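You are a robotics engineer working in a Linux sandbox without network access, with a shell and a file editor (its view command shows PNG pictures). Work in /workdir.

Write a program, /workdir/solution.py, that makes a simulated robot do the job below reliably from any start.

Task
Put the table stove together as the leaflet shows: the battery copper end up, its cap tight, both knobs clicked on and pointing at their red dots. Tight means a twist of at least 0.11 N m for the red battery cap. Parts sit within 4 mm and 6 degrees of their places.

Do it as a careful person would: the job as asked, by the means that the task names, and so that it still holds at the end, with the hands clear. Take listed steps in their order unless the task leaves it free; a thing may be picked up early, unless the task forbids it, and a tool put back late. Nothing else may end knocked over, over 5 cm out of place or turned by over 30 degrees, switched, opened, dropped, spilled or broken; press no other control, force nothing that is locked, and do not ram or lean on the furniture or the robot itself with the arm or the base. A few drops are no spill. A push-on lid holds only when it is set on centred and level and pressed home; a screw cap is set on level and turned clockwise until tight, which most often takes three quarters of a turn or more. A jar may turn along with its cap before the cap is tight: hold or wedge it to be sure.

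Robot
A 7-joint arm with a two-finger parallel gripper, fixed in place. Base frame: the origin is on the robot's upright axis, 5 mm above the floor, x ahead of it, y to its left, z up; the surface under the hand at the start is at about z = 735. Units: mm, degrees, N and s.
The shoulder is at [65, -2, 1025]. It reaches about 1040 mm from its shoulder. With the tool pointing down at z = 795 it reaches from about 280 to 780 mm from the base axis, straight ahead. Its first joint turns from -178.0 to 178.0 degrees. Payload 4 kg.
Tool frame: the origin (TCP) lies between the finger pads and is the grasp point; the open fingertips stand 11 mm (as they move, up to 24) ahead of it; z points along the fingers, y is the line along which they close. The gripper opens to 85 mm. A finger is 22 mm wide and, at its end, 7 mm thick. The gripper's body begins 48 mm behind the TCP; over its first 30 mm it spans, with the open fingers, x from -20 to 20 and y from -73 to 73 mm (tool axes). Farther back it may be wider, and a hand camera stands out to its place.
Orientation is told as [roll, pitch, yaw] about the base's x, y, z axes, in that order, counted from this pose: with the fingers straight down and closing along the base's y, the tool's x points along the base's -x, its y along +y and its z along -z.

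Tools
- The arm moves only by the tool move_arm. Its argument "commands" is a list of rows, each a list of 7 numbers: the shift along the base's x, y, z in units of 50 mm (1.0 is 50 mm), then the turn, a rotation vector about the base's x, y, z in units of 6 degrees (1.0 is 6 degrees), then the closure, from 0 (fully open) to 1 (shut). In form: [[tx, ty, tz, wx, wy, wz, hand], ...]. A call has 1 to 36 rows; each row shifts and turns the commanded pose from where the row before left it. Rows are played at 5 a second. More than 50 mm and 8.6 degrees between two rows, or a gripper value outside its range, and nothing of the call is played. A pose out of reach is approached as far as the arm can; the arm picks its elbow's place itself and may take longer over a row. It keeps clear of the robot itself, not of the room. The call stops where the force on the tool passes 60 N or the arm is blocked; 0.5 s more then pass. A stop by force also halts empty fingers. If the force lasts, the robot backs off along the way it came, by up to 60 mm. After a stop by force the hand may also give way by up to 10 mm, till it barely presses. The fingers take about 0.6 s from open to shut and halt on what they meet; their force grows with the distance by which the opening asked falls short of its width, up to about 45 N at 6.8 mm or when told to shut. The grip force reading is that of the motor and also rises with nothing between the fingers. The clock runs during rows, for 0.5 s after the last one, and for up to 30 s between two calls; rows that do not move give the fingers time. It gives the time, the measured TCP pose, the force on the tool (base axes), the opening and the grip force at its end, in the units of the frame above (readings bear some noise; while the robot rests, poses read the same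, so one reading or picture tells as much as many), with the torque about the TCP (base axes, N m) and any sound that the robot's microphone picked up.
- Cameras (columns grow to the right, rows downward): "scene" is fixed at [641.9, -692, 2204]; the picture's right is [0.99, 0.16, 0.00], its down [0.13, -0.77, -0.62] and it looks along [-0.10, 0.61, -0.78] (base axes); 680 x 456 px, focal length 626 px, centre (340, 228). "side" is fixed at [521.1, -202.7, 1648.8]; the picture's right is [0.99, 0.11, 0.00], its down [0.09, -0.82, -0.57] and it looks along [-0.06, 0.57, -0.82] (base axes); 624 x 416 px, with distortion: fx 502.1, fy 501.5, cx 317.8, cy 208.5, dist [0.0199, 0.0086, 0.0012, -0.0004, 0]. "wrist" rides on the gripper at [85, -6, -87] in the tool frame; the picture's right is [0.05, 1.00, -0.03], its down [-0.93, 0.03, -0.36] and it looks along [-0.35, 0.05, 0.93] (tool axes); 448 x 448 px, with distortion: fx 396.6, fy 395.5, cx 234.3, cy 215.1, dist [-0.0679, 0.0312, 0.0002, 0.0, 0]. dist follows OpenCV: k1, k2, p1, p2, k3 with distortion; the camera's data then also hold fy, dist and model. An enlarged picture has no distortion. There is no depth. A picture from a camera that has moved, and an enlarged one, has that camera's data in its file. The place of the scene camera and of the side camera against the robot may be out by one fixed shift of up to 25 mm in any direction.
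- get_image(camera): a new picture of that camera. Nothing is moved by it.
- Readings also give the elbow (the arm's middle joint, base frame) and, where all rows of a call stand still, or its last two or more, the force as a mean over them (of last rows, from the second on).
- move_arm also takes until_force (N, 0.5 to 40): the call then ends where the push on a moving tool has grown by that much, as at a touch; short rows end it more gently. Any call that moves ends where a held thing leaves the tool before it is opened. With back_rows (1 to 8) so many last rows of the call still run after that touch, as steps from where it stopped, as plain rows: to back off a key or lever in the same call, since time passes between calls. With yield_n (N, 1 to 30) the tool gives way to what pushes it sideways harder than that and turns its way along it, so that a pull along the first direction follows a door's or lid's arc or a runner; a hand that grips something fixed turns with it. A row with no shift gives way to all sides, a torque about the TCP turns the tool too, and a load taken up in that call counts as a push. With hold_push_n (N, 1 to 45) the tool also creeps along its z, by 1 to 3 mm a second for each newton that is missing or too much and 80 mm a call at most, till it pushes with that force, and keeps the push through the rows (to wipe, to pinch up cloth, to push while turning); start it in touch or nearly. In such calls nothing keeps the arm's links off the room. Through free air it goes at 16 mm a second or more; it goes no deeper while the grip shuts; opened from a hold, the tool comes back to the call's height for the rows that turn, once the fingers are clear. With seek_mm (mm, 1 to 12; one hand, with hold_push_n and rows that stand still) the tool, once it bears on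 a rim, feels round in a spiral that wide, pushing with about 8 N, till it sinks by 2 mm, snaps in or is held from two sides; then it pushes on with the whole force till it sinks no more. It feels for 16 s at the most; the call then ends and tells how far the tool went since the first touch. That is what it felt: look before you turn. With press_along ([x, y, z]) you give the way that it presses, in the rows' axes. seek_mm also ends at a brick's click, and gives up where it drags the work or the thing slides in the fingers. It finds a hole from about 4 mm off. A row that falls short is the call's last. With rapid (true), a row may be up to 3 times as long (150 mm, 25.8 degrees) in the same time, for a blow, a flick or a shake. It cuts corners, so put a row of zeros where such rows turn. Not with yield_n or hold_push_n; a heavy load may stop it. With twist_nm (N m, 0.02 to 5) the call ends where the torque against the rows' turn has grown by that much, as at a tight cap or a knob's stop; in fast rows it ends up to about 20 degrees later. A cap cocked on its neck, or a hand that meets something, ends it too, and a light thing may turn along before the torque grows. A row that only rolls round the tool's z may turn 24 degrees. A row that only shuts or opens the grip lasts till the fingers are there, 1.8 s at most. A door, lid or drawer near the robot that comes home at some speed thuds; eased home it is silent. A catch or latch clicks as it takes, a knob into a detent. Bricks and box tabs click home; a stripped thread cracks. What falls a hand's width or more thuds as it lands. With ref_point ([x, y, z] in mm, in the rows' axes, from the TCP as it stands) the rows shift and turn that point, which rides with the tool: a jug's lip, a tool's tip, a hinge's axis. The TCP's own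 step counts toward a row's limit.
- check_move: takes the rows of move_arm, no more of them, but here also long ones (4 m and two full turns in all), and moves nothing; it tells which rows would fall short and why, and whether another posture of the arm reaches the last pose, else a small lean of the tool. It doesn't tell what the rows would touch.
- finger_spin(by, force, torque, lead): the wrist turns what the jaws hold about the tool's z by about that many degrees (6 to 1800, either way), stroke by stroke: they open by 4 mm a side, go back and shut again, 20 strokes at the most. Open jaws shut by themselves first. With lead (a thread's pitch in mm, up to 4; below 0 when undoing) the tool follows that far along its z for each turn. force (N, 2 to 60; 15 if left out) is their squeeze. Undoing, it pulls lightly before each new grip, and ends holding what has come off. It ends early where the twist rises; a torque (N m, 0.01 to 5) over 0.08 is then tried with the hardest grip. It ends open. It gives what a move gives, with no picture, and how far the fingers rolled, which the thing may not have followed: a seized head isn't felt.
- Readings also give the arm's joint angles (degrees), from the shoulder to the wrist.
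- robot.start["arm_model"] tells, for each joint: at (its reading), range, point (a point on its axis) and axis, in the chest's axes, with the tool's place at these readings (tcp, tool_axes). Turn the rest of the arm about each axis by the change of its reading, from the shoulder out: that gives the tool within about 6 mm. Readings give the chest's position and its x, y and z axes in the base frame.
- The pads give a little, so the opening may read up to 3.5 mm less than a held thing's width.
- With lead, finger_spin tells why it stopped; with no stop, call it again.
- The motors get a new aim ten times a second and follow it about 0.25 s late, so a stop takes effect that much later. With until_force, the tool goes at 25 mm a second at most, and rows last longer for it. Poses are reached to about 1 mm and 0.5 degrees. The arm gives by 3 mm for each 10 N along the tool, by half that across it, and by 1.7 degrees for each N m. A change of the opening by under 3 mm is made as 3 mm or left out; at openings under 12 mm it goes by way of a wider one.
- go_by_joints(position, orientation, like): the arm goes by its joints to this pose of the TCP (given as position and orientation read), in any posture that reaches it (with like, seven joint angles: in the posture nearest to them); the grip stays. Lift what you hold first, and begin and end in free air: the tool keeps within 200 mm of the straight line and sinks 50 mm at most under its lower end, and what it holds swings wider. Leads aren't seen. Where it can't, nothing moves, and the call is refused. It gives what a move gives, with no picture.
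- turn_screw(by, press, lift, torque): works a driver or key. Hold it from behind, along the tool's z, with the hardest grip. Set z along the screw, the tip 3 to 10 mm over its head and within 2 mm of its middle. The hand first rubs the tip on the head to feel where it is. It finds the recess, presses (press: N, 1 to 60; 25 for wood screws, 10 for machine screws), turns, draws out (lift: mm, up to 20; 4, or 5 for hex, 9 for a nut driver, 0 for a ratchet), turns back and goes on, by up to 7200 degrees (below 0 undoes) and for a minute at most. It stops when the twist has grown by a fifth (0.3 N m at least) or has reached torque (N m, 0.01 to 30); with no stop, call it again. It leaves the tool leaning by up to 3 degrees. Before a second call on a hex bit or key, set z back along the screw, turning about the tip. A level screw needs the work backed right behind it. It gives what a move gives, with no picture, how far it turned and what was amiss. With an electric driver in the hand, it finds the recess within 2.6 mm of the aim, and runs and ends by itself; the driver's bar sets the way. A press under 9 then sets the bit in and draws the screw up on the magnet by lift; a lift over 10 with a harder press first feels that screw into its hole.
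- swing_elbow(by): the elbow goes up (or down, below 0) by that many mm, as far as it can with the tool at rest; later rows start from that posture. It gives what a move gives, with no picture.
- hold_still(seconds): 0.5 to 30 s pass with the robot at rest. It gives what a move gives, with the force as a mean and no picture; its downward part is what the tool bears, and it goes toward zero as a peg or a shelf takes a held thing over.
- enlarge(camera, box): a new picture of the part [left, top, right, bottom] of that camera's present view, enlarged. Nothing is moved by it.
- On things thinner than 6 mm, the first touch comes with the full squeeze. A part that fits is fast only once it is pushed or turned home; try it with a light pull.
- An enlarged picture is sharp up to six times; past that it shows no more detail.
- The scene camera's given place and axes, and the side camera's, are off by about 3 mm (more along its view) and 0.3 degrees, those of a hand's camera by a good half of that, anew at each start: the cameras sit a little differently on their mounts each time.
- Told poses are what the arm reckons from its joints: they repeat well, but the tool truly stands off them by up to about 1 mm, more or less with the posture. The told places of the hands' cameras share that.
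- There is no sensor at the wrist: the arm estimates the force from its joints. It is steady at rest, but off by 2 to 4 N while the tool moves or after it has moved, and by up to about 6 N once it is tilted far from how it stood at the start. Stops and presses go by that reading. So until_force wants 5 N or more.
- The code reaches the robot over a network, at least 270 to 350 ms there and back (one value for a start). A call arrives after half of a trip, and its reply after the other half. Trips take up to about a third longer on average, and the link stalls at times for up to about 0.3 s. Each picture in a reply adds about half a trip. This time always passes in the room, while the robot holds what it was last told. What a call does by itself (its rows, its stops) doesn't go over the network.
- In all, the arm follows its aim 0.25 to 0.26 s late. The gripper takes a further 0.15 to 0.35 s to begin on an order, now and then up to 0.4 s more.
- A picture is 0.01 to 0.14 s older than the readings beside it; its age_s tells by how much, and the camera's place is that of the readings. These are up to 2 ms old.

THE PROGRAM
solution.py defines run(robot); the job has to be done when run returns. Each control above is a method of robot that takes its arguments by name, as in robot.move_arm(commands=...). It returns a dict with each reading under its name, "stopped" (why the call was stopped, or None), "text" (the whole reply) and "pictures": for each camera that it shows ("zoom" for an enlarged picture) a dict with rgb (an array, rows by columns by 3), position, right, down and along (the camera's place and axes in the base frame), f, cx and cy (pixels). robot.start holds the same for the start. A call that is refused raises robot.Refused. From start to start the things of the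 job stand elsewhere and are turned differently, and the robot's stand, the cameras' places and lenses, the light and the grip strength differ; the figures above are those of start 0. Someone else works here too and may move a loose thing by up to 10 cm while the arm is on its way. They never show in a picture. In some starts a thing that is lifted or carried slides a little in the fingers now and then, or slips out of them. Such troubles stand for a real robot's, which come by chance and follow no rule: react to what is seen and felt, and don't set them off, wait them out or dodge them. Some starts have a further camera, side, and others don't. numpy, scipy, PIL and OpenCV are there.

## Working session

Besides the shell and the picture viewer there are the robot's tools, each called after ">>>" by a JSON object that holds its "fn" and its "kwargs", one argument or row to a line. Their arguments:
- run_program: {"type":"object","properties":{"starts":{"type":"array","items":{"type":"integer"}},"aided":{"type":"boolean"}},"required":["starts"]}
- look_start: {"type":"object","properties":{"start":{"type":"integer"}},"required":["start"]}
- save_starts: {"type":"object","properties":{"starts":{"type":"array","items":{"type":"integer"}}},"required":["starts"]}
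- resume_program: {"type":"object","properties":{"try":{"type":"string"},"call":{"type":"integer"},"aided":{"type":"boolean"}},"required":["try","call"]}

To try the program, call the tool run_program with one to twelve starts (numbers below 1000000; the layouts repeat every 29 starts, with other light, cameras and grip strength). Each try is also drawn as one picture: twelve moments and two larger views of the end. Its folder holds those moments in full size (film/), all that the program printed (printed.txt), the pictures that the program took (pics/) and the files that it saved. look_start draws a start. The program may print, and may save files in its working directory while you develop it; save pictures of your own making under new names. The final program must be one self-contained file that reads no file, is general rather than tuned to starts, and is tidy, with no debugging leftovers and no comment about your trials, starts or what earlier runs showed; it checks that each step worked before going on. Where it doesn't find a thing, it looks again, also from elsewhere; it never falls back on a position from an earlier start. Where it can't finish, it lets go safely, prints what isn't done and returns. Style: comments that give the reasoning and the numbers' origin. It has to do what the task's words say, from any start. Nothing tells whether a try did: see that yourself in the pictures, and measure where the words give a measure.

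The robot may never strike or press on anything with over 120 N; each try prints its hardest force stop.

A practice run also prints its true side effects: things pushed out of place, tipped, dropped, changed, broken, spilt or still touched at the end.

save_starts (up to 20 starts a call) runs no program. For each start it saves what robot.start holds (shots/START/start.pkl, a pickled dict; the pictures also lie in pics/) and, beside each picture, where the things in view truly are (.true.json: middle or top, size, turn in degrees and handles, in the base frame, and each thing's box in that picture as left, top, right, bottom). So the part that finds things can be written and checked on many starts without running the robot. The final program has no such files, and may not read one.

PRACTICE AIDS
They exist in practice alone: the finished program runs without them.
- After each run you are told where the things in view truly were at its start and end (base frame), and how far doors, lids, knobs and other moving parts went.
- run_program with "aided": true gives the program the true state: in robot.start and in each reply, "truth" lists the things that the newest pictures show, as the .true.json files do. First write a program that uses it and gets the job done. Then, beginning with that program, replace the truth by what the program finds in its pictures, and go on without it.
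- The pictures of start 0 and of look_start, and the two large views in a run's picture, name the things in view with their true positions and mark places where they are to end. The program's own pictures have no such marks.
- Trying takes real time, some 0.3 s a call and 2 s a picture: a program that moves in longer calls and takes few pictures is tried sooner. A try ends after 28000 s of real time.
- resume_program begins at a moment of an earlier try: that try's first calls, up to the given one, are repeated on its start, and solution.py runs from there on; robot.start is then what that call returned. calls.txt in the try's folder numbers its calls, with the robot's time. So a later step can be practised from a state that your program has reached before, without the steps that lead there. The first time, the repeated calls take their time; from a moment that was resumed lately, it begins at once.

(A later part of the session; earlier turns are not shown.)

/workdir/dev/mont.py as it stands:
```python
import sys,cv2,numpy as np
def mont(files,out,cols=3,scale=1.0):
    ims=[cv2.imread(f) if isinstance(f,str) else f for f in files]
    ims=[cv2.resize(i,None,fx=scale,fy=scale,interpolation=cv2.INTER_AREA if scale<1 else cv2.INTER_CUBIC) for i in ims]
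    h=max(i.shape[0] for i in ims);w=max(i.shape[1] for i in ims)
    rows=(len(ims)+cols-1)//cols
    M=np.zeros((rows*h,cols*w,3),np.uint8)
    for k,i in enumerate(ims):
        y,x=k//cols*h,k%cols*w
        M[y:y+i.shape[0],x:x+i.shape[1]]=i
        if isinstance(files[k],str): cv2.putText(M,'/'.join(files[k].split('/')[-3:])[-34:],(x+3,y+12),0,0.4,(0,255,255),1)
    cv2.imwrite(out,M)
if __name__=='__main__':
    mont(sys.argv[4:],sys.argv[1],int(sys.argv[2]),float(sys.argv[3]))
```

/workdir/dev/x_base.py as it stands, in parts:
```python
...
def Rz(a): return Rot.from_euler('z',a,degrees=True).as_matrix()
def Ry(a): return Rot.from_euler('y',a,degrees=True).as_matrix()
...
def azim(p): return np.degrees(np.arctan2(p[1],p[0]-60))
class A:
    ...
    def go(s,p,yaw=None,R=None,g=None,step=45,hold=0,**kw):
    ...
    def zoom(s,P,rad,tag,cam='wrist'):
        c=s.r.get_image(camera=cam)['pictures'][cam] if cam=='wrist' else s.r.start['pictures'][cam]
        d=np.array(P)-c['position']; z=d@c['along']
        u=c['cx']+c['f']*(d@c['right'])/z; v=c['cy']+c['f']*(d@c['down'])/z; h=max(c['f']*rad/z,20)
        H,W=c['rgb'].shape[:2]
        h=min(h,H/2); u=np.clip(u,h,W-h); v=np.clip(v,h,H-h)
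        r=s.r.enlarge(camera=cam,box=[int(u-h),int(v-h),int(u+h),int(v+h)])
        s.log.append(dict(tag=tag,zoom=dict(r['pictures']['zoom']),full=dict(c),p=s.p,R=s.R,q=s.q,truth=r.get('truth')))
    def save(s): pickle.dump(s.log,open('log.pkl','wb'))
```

View /tmp/a.png

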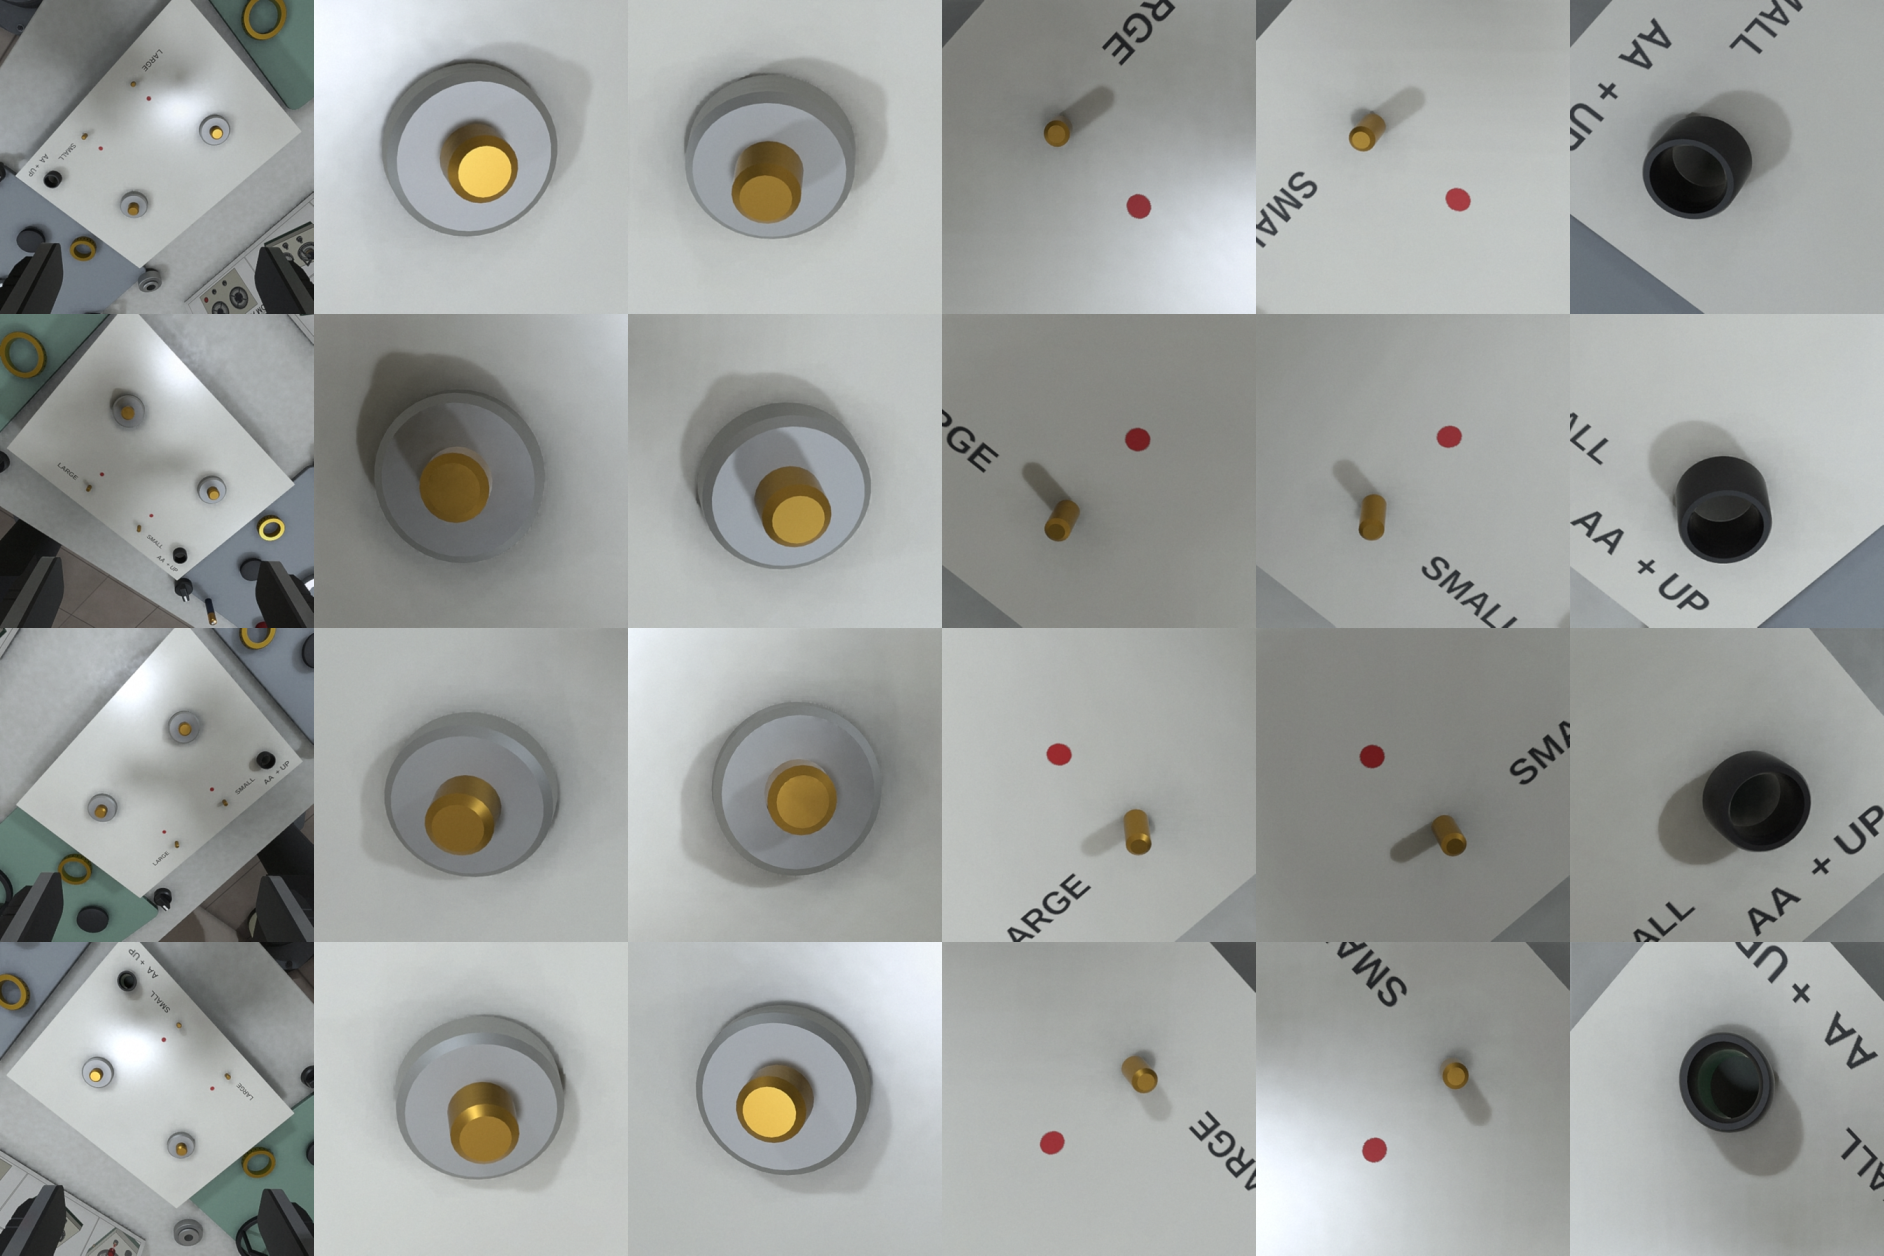

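View /tmp/b.png

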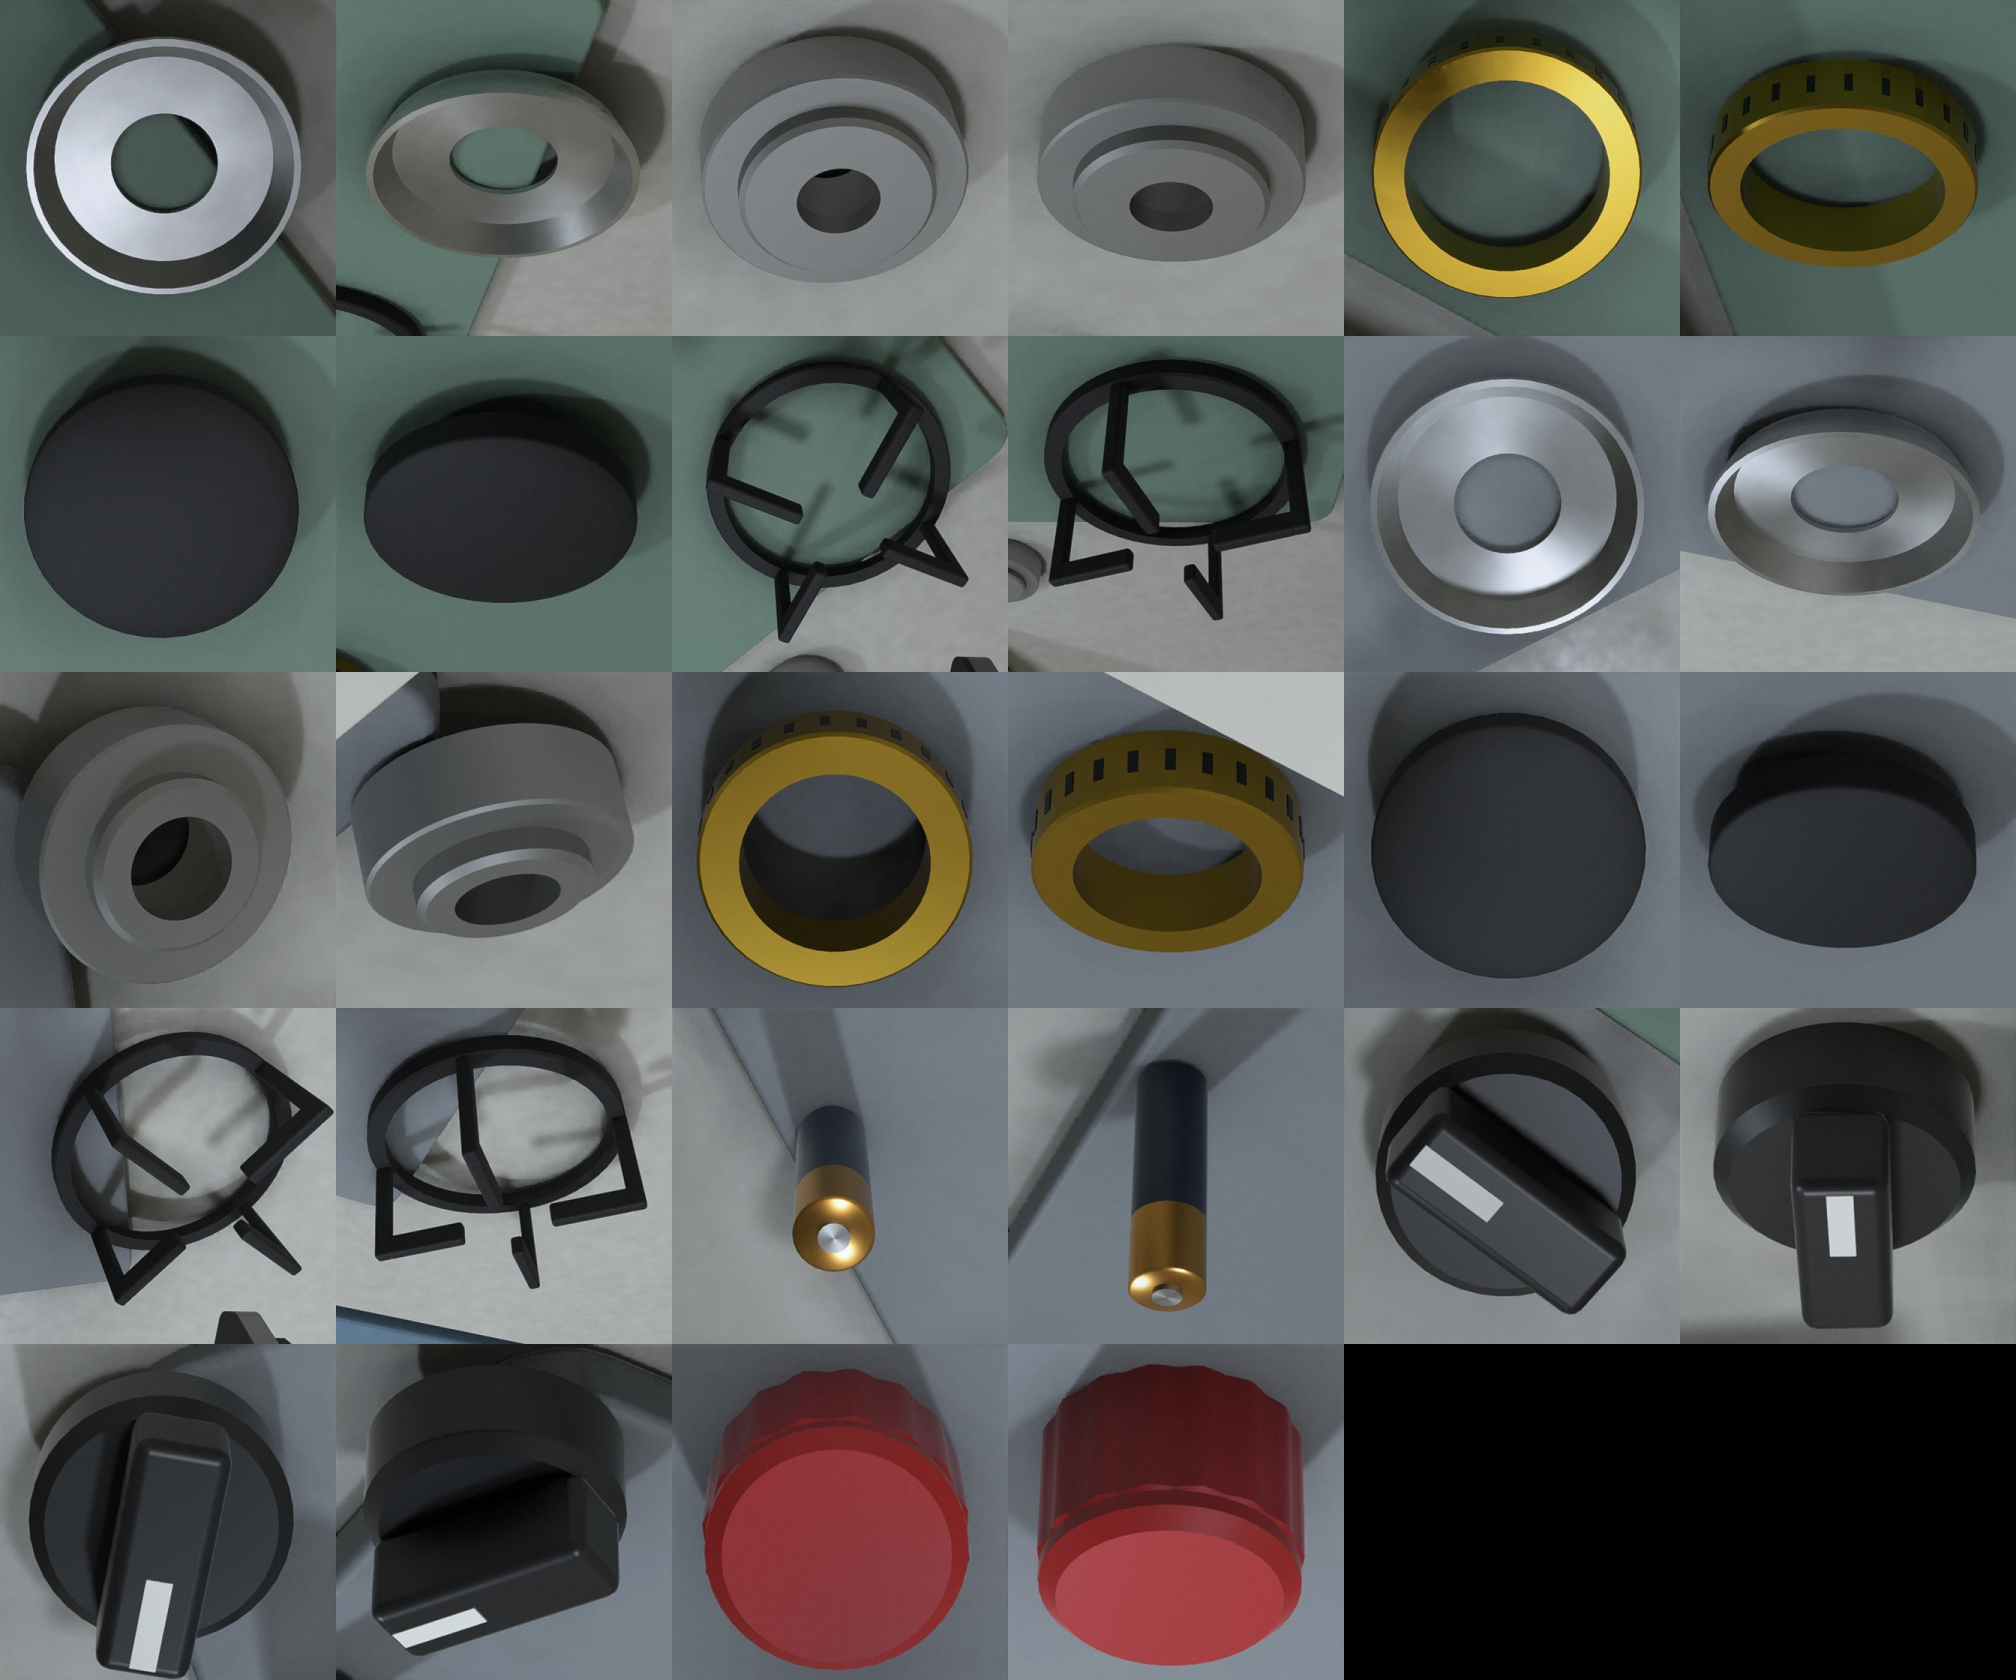

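```bash
cd /workdir; python3 - <<'E'
import json,pickle,numpy as np
az=lambda p:np.degrees(np.arctan2(p[1],p[0]-60))
for s in range(29):
    T=json.load(open(f'shots/{s}/pics/000_scene.true.json'))['things']
    d=pickle.load(open(f'shots/{s}/start.pkl','rb')); c=d['pictures']['scene']
    P=c['position']+c['along']*(740-c['position'][2])/c['along'][2]
    st=[t for t in T if t['name']=='table stove'][0]
    A=[az(t['centre'])-az(st['centre']) for t in T]
    sz={t['name']:t['size'][0] for t in T}
    print(s,'stove az %.0f r %.0f'%(az(st['centre']),np.hypot(st['centre'][0]-60,st['centre'][1])),'parts %.0f..%.0f'%(min(A),max(A)),'aim',P[:2].round(),'%.0f'%az(P),'hand %.0f'%(az(d['position'])-az(st['centre'])),'ratio %.3f'%(st['size'][0]/sz['iron pot stand']))
E
cat dev/x_base.py > solution.py; cat >> solution.py <<'E'
def run(robot):
    a=A(robot); T=robot.start['truth']
    st=T[0]; c=np.array(st['centre']); az0=azim(c)
    b=[np.array(t['centre']) for t in T if t['name']=='iron pot stand']
    n=np.cross(b[0]-b[1],[0,0,1.]); n/=np.linalg.norm(n)
    if n[0]<0:n=-n
    a.go([*a.p[:2],1150])
    offs=[-45,-15,15,45]
    if azim(a.p)>az0: offs=offs[::-1]
    for o in offs:
        az=az0+o
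        a.go(np.array([60,0,1170])+Rz(az)@[570,0,0],R=Rz(az-180)@Ry(20),yaw=0); print(a.q,a.p)
        tiles=[dict(robot.enlarge(camera='wrist',box=[x,y,x+232,y+232])['pictures']['zoom']) for y in (0,216) for x in (0,216)]
        a.log.append(dict(tag='survey',tiles=tiles,p=a.p,R=a.R,q=a.q,truth=T))
    a.zoom(c+n*300+[0,0,100],230,'leaflet','scene')
    a.save()
E
```

```text
0 stove az 53 r 554 parts -43..42 aim [454. 452.] 49 hand 19 ratio 2.571
1 stove az 47 r 537 parts -45..46 aim [508. 366.] 39 hand -39 ratio 2.590
2 stove az 61 r 572 parts -49..37 aim [292. 417.] 61 hand -21 ratio 2.587
3 stove az 46 r 458 parts -53..42 aim [474. 375.] 42 hand 42 ratio 2.576
4 stove az 38 r 428 parts -47..40 aim [419. 266.] 37 hand -56 ratio 2.586
5 stove az 49 r 565 parts -41..37 aim [455. 498.] 52 hand -46 ratio 2.590
6 stove az 29 r 600 parts -40..45 aim [656. 233.] 21 hand -55 ratio 2.577
7 stove az 45 r 628 parts -41..44 aim [418. 357.] 45 hand -41 ratio 2.583
8 stove az 23 r 470 parts -44..51 aim [585. 200.] 21 hand 6 ratio 2.573
9 stove az 51 r 548 parts -43..41 aim [430. 447.] 50 hand -5 ratio 2.582
10 stove az 40 r 604 parts -41..50 aim [527. 402.] 41 hand -14 ratio 2.576
11 stove az 48 r 560 parts -44..40 aim [412. 402.] 49 hand -27 ratio 2.576
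12 stove az 35 r 515 parts -49..49 aim [521. 201.] 24 hand 7 ratio 2.574
13 stove az 29 r 532 parts -42..47 aim [578. 351.] 34 hand 25 ratio 2.579
14 stove az 43 r 527 parts -44..45 aim [487. 366.] 41 hand -39 ratio 2.574
15 stove az 69 r 483 parts -53..44 aim [294. 453.] 63 hand 19 ratio 2.582
16 stove az 42 r 603 parts -46..37 aim [508. 361.] 39 hand 28 ratio 2.573
17 stove az 48 r 466 parts -51..43 aim [430. 322.] 41 hand 16 ratio 2.586
18 stove az 57 r 548 parts -48..45 aim [423. 482.] 53 hand 18 ratio 2.593
19 stove az 57 r 489 parts -49..47 aim [347. 403.] 55 hand 29 ratio 2.579
20 stove az 58 r 547 parts -45..40 aim [405. 491.] 55 hand 45 ratio 2.576
21 stove az 40 r 538 parts -49..38 aim [526. 334.] 36 hand 39 ratio 2.579
22 stove az 55 r 621 parts -42..37 aim [431. 556.] 56 hand -32 ratio 2.574
23 stove az 64 r 553 parts -46..41 aim [355. 557.] 62 hand 28 ratio 2.577
24 stove az 40 r 489 parts -48..49 aim [511. 285.] 32 hand -4 ratio 2.577
25 stove az 36 r 499 parts -48..42 aim [386. 196.] 31 hand -45 ratio 2.590
26 stove az 52 r 585 parts -42..43 aim [418. 345.] 44 hand -30 ratio 2.581
27 stove az 31 r 541 parts -46..51 aim [560. 203.] 22 hand 38 ratio 2.578
28 stove az 48 r 620 parts -35..41 aim [462. 450.] 48 hand 17 ratio 2.579
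```

>>> {"fn": "run_program", "kwargs": {
  "starts": [29,30,31,32,33,34],
  "aided": true
}}

```text
start 29: the program ran to its end; ended at 22 s after 22 calls; force stops 0; side effects: none; picture: runs/005_start29/film.png
truly, at the start (base frame, mm): table stove middle [391.0, 444.0, 775.0], turned -42.0 degrees; drip bowl middle [2.0, 669.0, 751.0], turned -124.0 degrees; large burner head middle [321.0, 735.0, 744.0], turned -135.0 degrees; large flame ring middle [219.0, 573.0, 750.0], turned -161.0 degrees; large burner lid middle [115.0, 548.0, 751.0], turned -47.0 degrees; iron pot stand middle [171.0, 742.0, 772.0], turned 111.0 degrees; drip bowl middle [699.0, 192.0, 751.0], turned -109.0 degrees; small burner head middle [654.0, 443.0, 749.0], turned 157.0 degrees; small flame ring middle [581.0, 329.0, 750.0], turned 68.0 degrees; small burner lid middle [564.0, 246.0, 751.0], turned -76.0 degrees; iron pot stand middle [793.0, 336.0, 769.0], turned -44.0 degrees; battery middle [496.0, 167.0, 768.0], turned -118.0 degrees; stove knob middle [156.0, 425.0, 747.0], turned 130.0 degrees; stove knob middle [447.0, 203.0, 756.0], turned -161.0 degrees; red battery cap middle [609.0, 101.0, 755.0], turned 139.0 degrees; green draining board middle [136.0, 631.0, 739.0], turned -45.0 degrees
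truly, at the end (base frame, mm): table stove middle [391.0, 444.0, 775.0], turned -42.0 degrees; drip bowl middle [2.0, 669.0, 751.0], turned -124.0 degrees; large burner head middle [321.0, 735.0, 744.0], turned -135.0 degrees; large flame ring middle [219.0, 573.0, 750.0], turned -161.0 degrees; large burner lid middle [115.0, 548.0, 751.0], turned -47.0 degrees; iron pot stand middle [171.0, 742.0, 772.0], turned 111.0 degrees; drip bowl middle [699.0, 192.0, 751.0], turned -109.0 degrees; small burner head middle [654.0, 443.0, 749.0], turned 157.0 degrees; small flame ring middle [581.0, 329.0, 750.0], turned 68.0 degrees; small burner lid middle [564.0, 246.0, 751.0], turned -76.0 degrees; iron pot stand middle [793.0, 336.0, 769.0], turned -44.0 degrees; battery middle [496.0, 167.0, 768.0], turned -118.0 degrees; stove knob middle [156.0, 425.0, 747.0], turned 130.0 degrees; stove knob middle [447.0, 203.0, 756.0], turned -161.0 degrees; red battery cap middle [609.0, 101.0, 755.0], turned 139.0 degrees
[ 82.5  23.6 -27.4  59.9  13.4  79.   -8. ] [ -21.4  563.9 1169.3]
[ 57.6  22.3 -17.8  60.3   8.   78.3  -5.2] [ 270.3  529.4 1170.4]
[34.1 21.5 -7.4 60.7  3.7 77.9 -1.9] [ 506.   354.4 1169.5]
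[ 9.8 21.7  3.3 59.9 -1.9 78.8  1.5] [ 625.4   81.5 1170.4]

start 30: the program ran to its end; ended at 24 s after 22 calls; force stops 0; side effects: none; picture: runs/005_start30/film.png
truly, at the start (base frame, mm): table stove middle [427.0, 392.0, 774.0], turned -48.0 degrees; drip bowl middle [33.0, 559.0, 749.0], turned -114.0 degrees; large burner head middle [338.0, 758.0, 742.0], turned -165.0 degrees; large flame ring middle [422.0, 638.0, 739.0], turned -60.0 degrees; large burner lid middle [188.0, 499.0, 749.0], turned -112.0 degrees; iron pot stand middle [211.0, 669.0, 771.0], turned 48.0 degrees; drip bowl middle [704.0, 55.0, 749.0], turned 116.0 degrees; small burner head middle [718.0, 349.0, 751.0], turned -95.0 degrees; small flame ring middle [674.0, 238.0, 748.0], turned -48.0 degrees; small burner lid middle [649.0, 159.0, 749.0], turned 114.0 degrees; iron pot stand middle [778.0, 178.0, 771.0], turned -57.0 degrees; battery middle [573.0, 156.0, 767.0], turned -18.0 degrees; stove knob middle [131.0, 414.0, 755.0], turned -112.0 degrees; stove knob middle [488.0, 122.0, 745.0], turned 73.0 degrees; red battery cap middle [600.0, 20.0, 753.0], turned -139.0 degrees; grey draining board middle [677.0, 181.0, 737.0], turned -53.0 degrees
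truly, at the end (base frame, mm): table stove middle [427.0, 392.0, 774.0], turned -48.0 degrees; drip bowl middle [33.0, 559.0, 749.0], turned -114.0 degrees; large burner head middle [338.0, 758.0, 742.0], turned -165.0 degrees; large flame ring middle [422.0, 638.0, 739.0], turned -60.0 degrees; large burner lid middle [188.0, 499.0, 749.0], turned -112.0 degrees; iron pot stand middle [211.0, 669.0, 771.0], turned 48.0 degrees; drip bowl middle [704.0, 55.0, 749.0], turned 116.0 degrees; small burner head middle [718.0, 349.0, 751.0], turned -95.0 degrees; small flame ring middle [674.0, 238.0, 748.0], turned -48.0 degrees; small burner lid middle [649.0, 159.0, 749.0], turned 114.0 degrees; iron pot stand middle [778.0, 178.0, 771.0], turned -57.0 degrees; battery middle [573.0, 156.0, 767.0], turned -18.0 degrees; stove knob middle [131.0, 414.0, 755.0], turned -112.0 degrees; stove knob middle [488.0, 122.0, 745.0], turned 73.0 degrees; red battery cap middle [600.0, 20.0, 753.0], turned -139.0 degrees
[-1.7 21.3 -5.5 60.9  2.2 77.8 -1.3] [ 628.6   18.4 1170. ]
[ 22.6  22.5 -16.   59.9   7.8  78.6  -4.5] [ 544.1  302.3 1169.4]
[ 47.3  23.2 -25.8  60.2  13.2  78.8  -7.9] [ 328.4  501.9 1170. ]
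[ 72.6  24.7 -34.7  59.6  17.6  79.7 -11. ] [  41.   569.8 1170.5]

start 31: the program ran to its end; ended at 22 s after 22 calls; force stops 0; side effects: none; picture: runs/005_start31/film.png
truly, at the start (base frame, mm): table stove middle [334.0, 502.0, 776.0], turned -41.0 degrees; drip bowl middle [-34.0, 675.0, 752.0], turned 76.0 degrees; large burner head middle [292.0, 756.0, 750.0], turned 87.0 degrees; large flame ring middle [158.0, 663.0, 751.0], turned -5.0 degrees; large burner lid middle [91.0, 594.0, 752.0], turned -51.0 degrees; iron pot stand middle [183.0, 848.0, 771.0], turned -36.0 degrees; drip bowl middle [654.0, 173.0, 752.0], turned 31.0 degrees; small burner head middle [617.0, 503.0, 745.0], turned -81.0 degrees; small flame ring middle [512.0, 250.0, 751.0], turned 53.0 degrees; small burner lid middle [563.0, 356.0, 752.0], turned 23.0 degrees; iron pot stand middle [744.0, 391.0, 771.0], turned 48.0 degrees; battery middle [519.0, 172.0, 769.0], turned 20.0 degrees; stove knob middle [68.0, 541.0, 757.0], turned -25.0 degrees; stove knob middle [436.0, 228.0, 757.0], turned 174.0 degrees; red battery cap middle [544.0, 110.0, 752.0], turned 68.0 degrees
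truly, at the end (base frame, mm): table stove middle [334.0, 502.0, 776.0], turned -41.0 degrees; drip bowl middle [-34.0, 675.0, 752.0], turned 76.0 degrees; large burner head middle [292.0, 756.0, 750.0], turned 87.0 degrees; large flame ring middle [158.0, 663.0, 751.0], turned -5.0 degrees; large burner lid middle [91.0, 594.0, 752.0], turned -51.0 degrees; iron pot stand middle [183.0, 848.0, 771.0], turned -36.0 degrees; drip bowl middle [654.0, 173.0, 752.0], turned 31.0 degrees; small burner head middle [617.0, 503.0, 745.0], turned -81.0 degrees; small flame ring middle [512.0, 250.0, 751.0], turned 53.0 degrees; small burner lid middle [563.0, 356.0, 752.0], turned 23.0 degrees; iron pot stand middle [744.0, 391.0, 771.0], turned 48.0 degrees; battery middle [519.0, 172.0, 769.0], turned 20.0 degrees; stove knob middle [68.0, 541.0, 757.0], turned -25.0 degrees; stove knob middle [436.0, 228.0, 757.0], turned 174.0 degrees; red battery cap middle [544.0, 110.0, 752.0], turned 68.0 degrees; grey draining board middle [591.0, 288.0, 740.0], turned -38.0 degrees
[ 88.9  24.2 -30.8  59.7  15.3  79.3  -9.1] [-100.6  547.7 1170.1]
[ 63.9  22.8 -21.4  60.   10.1  78.7  -6. ] [ 192.9  553.6 1170.1]
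[ 39.7  21.9 -11.1  60.2   5.2  78.3  -3.1] [ 453.6  412.4 1170.3]
[16.1 21.1 -0.3 60.9  0.4 77.8 -0.1] [ 606.7  159.5 1170.2]

start 32: the program ran to its end; ended at 22 s after 22 calls; force stops 0; side effects: none; picture: runs/005_start32/film.png
truly, at the start (base frame, mm): table stove middle [379.0, 328.0, 772.0], turned -56.0 degrees; drip bowl middle [83.0, 666.0, 750.0], turned -20.0 degrees; large burner head middle [143.0, 553.0, 751.0], turned -112.0 degrees; large flame ring middle [324.0, 635.0, 748.0], turned 150.0 degrees; large burner lid middle [241.0, 566.0, 749.0], turned 34.0 degrees; iron pot stand middle [211.0, 670.0, 770.0], turned 24.0 degrees; drip bowl middle [594.0, -3.0, 750.0], turned 167.0 degrees; small burner head middle [746.0, 239.0, 741.0], turned -73.0 degrees; small flame ring middle [535.0, 96.0, 748.0], turned -176.0 degrees; small burner lid middle [573.0, 165.0, 749.0], turned 31.0 degrees; iron pot stand middle [729.0, 116.0, 770.0], turned -125.0 degrees; battery middle [462.0, 6.0, 766.0], turned -77.0 degrees; stove knob middle [81.0, 449.0, 755.0], turned 177.0 degrees; stove knob middle [433.0, 91.0, 755.0], turned -9.0 degrees; red battery cap middle [518.0, -56.0, 753.0], turned -138.0 degrees; grey draining board middle [605.0, 91.0, 737.0], turned -50.0 degrees
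truly, at the end (base frame, mm): table stove middle [379.0, 328.0, 772.0], turned -56.0 degrees; drip bowl middle [83.0, 666.0, 750.0], turned -20.0 degrees; large burner head middle [143.0, 553.0, 751.0], turned -112.0 degrees; large flame ring middle [324.0, 635.0, 748.0], turned 150.0 degrees; large burner lid middle [241.0, 566.0, 749.0], turned 34.0 degrees; iron pot stand middle [211.0, 670.0, 770.0], turned 24.0 degrees; drip bowl middle [594.0, -3.0, 750.0], turned 167.0 degrees; small burner head middle [746.0, 239.0, 741.0], turned -73.0 degrees; small flame ring middle [535.0, 96.0, 748.0], turned -176.0 degrees; small burner lid middle [573.0, 165.0, 749.0], turned 31.0 degrees; iron pot stand middle [729.0, 116.0, 770.0], turned -125.0 degrees; battery middle [462.0, 6.0, 766.0], turned -77.0 degrees; stove knob middle [81.0, 449.0, 755.0], turned 177.0 degrees; stove knob middle [433.0, 91.0, 755.0], turned -9.0 degrees; red battery cap middle [518.0, -56.0, 753.0], turned -138.0 degrees
[-17.3  23.7 -31.5  60.6  15.6  78.6  -9.6] [ 629.     7.2 1169.5]
[  8.5  26.4 -42.1  58.9  22.5  81.2 -13.2] [ 550.4  291.7 1170.9]
[ 35.6  27.5 -47.7  59.3  25.3  81.4 -14.9] [ 338.4  497.4 1169.6]
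[ 62.6  29.2 -55.   59.3  29.9  82.6 -17.5] [  52.6  569.9 1171.2]

start 33: the program ran to its end; ended at 25 s after 22 calls; force stops 0; side effects: none; picture: runs/005_start33/film.png
truly, at the start (base frame, mm): table stove middle [398.0, 263.0, 773.0], turned -59.0 degrees; drip bowl middle [185.0, 608.0, 750.0], turned -39.0 degrees; large burner head middle [490.0, 533.0, 743.0], turned 4.0 degrees; large flame ring middle [353.0, 492.0, 749.0], turned 130.0 degrees; large burner lid middle [268.0, 451.0, 750.0], turned 35.0 degrees; iron pot stand middle [381.0, 645.0, 771.0], turned -141.0 degrees; drip bowl middle [670.0, -85.0, 750.0], turned -139.0 degrees; small burner head middle [696.0, 246.0, 743.0], turned 98.0 degrees; small flame ring middle [628.0, 67.0, 749.0], turned 127.0 degrees; small burner lid middle [550.0, 68.0, 750.0], turned -177.0 degrees; iron pot stand middle [782.0, 100.0, 769.0], turned 42.0 degrees; battery middle [594.0, 0.0, 767.0], turned 122.0 degrees; stove knob middle [177.0, 405.0, 755.0], turned 83.0 degrees; stove knob middle [594.0, -87.0, 755.0], turned 136.0 degrees; red battery cap middle [482.0, 15.0, 754.0], turned 134.0 degrees; grey draining board middle [634.0, 9.0, 739.0], turned -61.0 degrees
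truly, at the end (base frame, mm): table stove middle [398.0, 263.0, 773.0], turned -59.0 degrees; drip bowl middle [185.0, 608.0, 750.0], turned -39.0 degrees; large burner head middle [490.0, 533.0, 743.0], turned 4.0 degrees; large flame ring middle [353.0, 492.0, 749.0], turned 130.0 degrees; large burner lid middle [268.0, 451.0, 750.0], turned 35.0 degrees; iron pot stand middle [381.0, 645.0, 771.0], turned -141.0 degrees; drip bowl middle [670.0, -85.0, 750.0], turned -139.0 degrees; small burner head middle [696.0, 246.0, 743.0], turned 98.0 degrees; small flame ring middle [628.0, 67.0, 749.0], turned 127.0 degrees; small burner lid middle [550.0, 68.0, 750.0], turned -177.0 degrees; iron pot stand middle [782.0, 100.0, 769.0], turned 42.0 degrees; battery middle [594.0, 0.0, 767.0], turned 122.0 degrees; stove knob middle [177.0, 405.0, 755.0], turned 83.0 degrees; stove knob middle [594.0, -87.0, 755.0], turned 136.0 degrees; red battery cap middle [482.0, 15.0, 754.0], turned 134.0 degrees
[-8.4 21.4 -1.6 60.5  0.6 78.  -0.3] [ 626.3  -71.2 1170.7]
[ 15.6  22.  -12.3  60.2   6.   78.5  -3.2] [ 585.   220.9 1170.2]
[ 39.6  22.7 -22.6  60.3  10.7  78.3  -6.5] [ 404.1  454.7 1170.7]
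[ 65.5  24.4 -31.6  59.5  16.4  79.8 -10.1] [ 129.6  565.8 1169.6]

start 34: the program ran to its end; ended at 21 s after 22 calls; force stops 0; side effects: none; picture: runs/005_start34/film.png
truly, at the start (base frame, mm): table stove middle [427.0, 429.0, 782.0], turned -38.0 degrees; drip bowl middle [96.0, 665.0, 758.0], turned 48.0 degrees; large burner head middle [184.0, 533.0, 760.0], turned 84.0 degrees; large flame ring middle [262.0, 580.0, 757.0], turned 110.0 degrees; large burner lid middle [357.0, 664.0, 758.0], turned -156.0 degrees; iron pot stand middle [271.0, 794.0, 776.0], turned 24.0 degrees; drip bowl middle [694.0, 117.0, 758.0], turned 4.0 degrees; small burner head middle [776.0, 410.0, 750.0], turned -151.0 degrees; small flame ring middle [550.0, 263.0, 757.0], turned -156.0 degrees; small burner lid middle [651.0, 292.0, 758.0], turned -131.0 degrees; iron pot stand middle [853.0, 298.0, 777.0], turned -49.0 degrees; battery middle [538.0, 115.0, 776.0], turned 87.0 degrees; stove knob middle [170.0, 408.0, 759.0], turned 73.0 degrees; stove knob middle [490.0, 188.0, 763.0], turned -136.0 degrees; red battery cap middle [595.0, 81.0, 762.0], turned 16.0 degrees
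truly, at the end (base frame, mm): table stove middle [427.0, 429.0, 782.0], turned -38.0 degrees; drip bowl middle [96.0, 665.0, 758.0], turned 48.0 degrees; large burner head middle [184.0, 533.0, 760.0], turned 84.0 degrees; large flame ring middle [262.0, 580.0, 757.0], turned 110.0 degrees; large burner lid middle [357.0, 664.0, 758.0], turned -156.0 degrees; iron pot stand middle [271.0, 794.0, 776.0], turned 24.0 degrees; drip bowl middle [694.0, 117.0, 758.0], turned 4.0 degrees; small burner head middle [776.0, 410.0, 750.0], turned -151.0 degrees; small flame ring middle [550.0, 263.0, 757.0], turned -156.0 degrees; small burner lid middle [651.0, 292.0, 758.0], turned -131.0 degrees; iron pot stand middle [853.0, 298.0, 777.0], turned -49.0 degrees; battery middle [538.0, 115.0, 776.0], turned 87.0 degrees; stove knob middle [170.0, 408.0, 759.0], turned 73.0 degrees; stove knob middle [490.0, 188.0, 763.0], turned -136.0 degrees; red battery cap middle [595.0, 81.0, 762.0], turned 16.0 degrees
[92.6 21.7 -2.8 60.   1.1 78.5 -0.7] [  15.8  568.7 1170.3]
[69.1 20.9  8.4 61.1 -4.2 77.9  2.7] [ 305.4  513.9 1171.4]
[46.1 21.7 20.  61.1 -9.3 78.5  6.1] [ 530.9  322.8 1169. ]
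[ 22.   22.3  30.6  61.4 -14.7  79.4   9.4] [ 628.    44.4 1170. ]
```

```bash
cd /workdir; python3 - <<'E'
import pickle,sys,cv2
sys.path.insert(0,'dev')
from mont import mont
ims=[];lf=[]
for s in range(29,35):
    L=pickle.load(open(f'runs/005_start{s}/log.pkl','rb'))
    lf.append(L[-1]['zoom']['rgb'][:,:,::-1].copy())
    if s in(31,33):
        import numpy as np
        for l in L[:4]:
            t=[x['rgb'][:,:,::-1] for x in l['tiles']]
            ims.append(np.vstack([np.hstack(t[:2]),np.hstack(t[2:])]))
        print([(x['f'],x['cx'],x['cy'],x['position']) for x in l['tiles']])
mont(ims,'/tmp/a.png',4,0.5);mont(lf,'/tmp/b.png',3,0.9)
E
```

```text
[(769.4, 433.7, 422.4, array([ 651.3,  174.9, 1272.5])), (767.7, 16.1, 422.1, array([ 651.2,  175. , 1272.6])), (761.4, 432.9, 5.2, array([ 651.2,  175.1, 1272.6])), (760.4, 16.7, 5.2, array([ 651.2,  175.1, 1272.6]))]
[(673.2, 428.6, 444.4, array([ 138.9,  611.2, 1275.3])), (673.2, 11.8, 444.4, array([ 139.1,  611.1, 1275.4])), (675.6, 428.6, 26.7, array([ 139.1,  611.1, 1275.4])), (675.8, 11.6, 26.7, array([ 139.1,  611.1, 1275.3]))]
```

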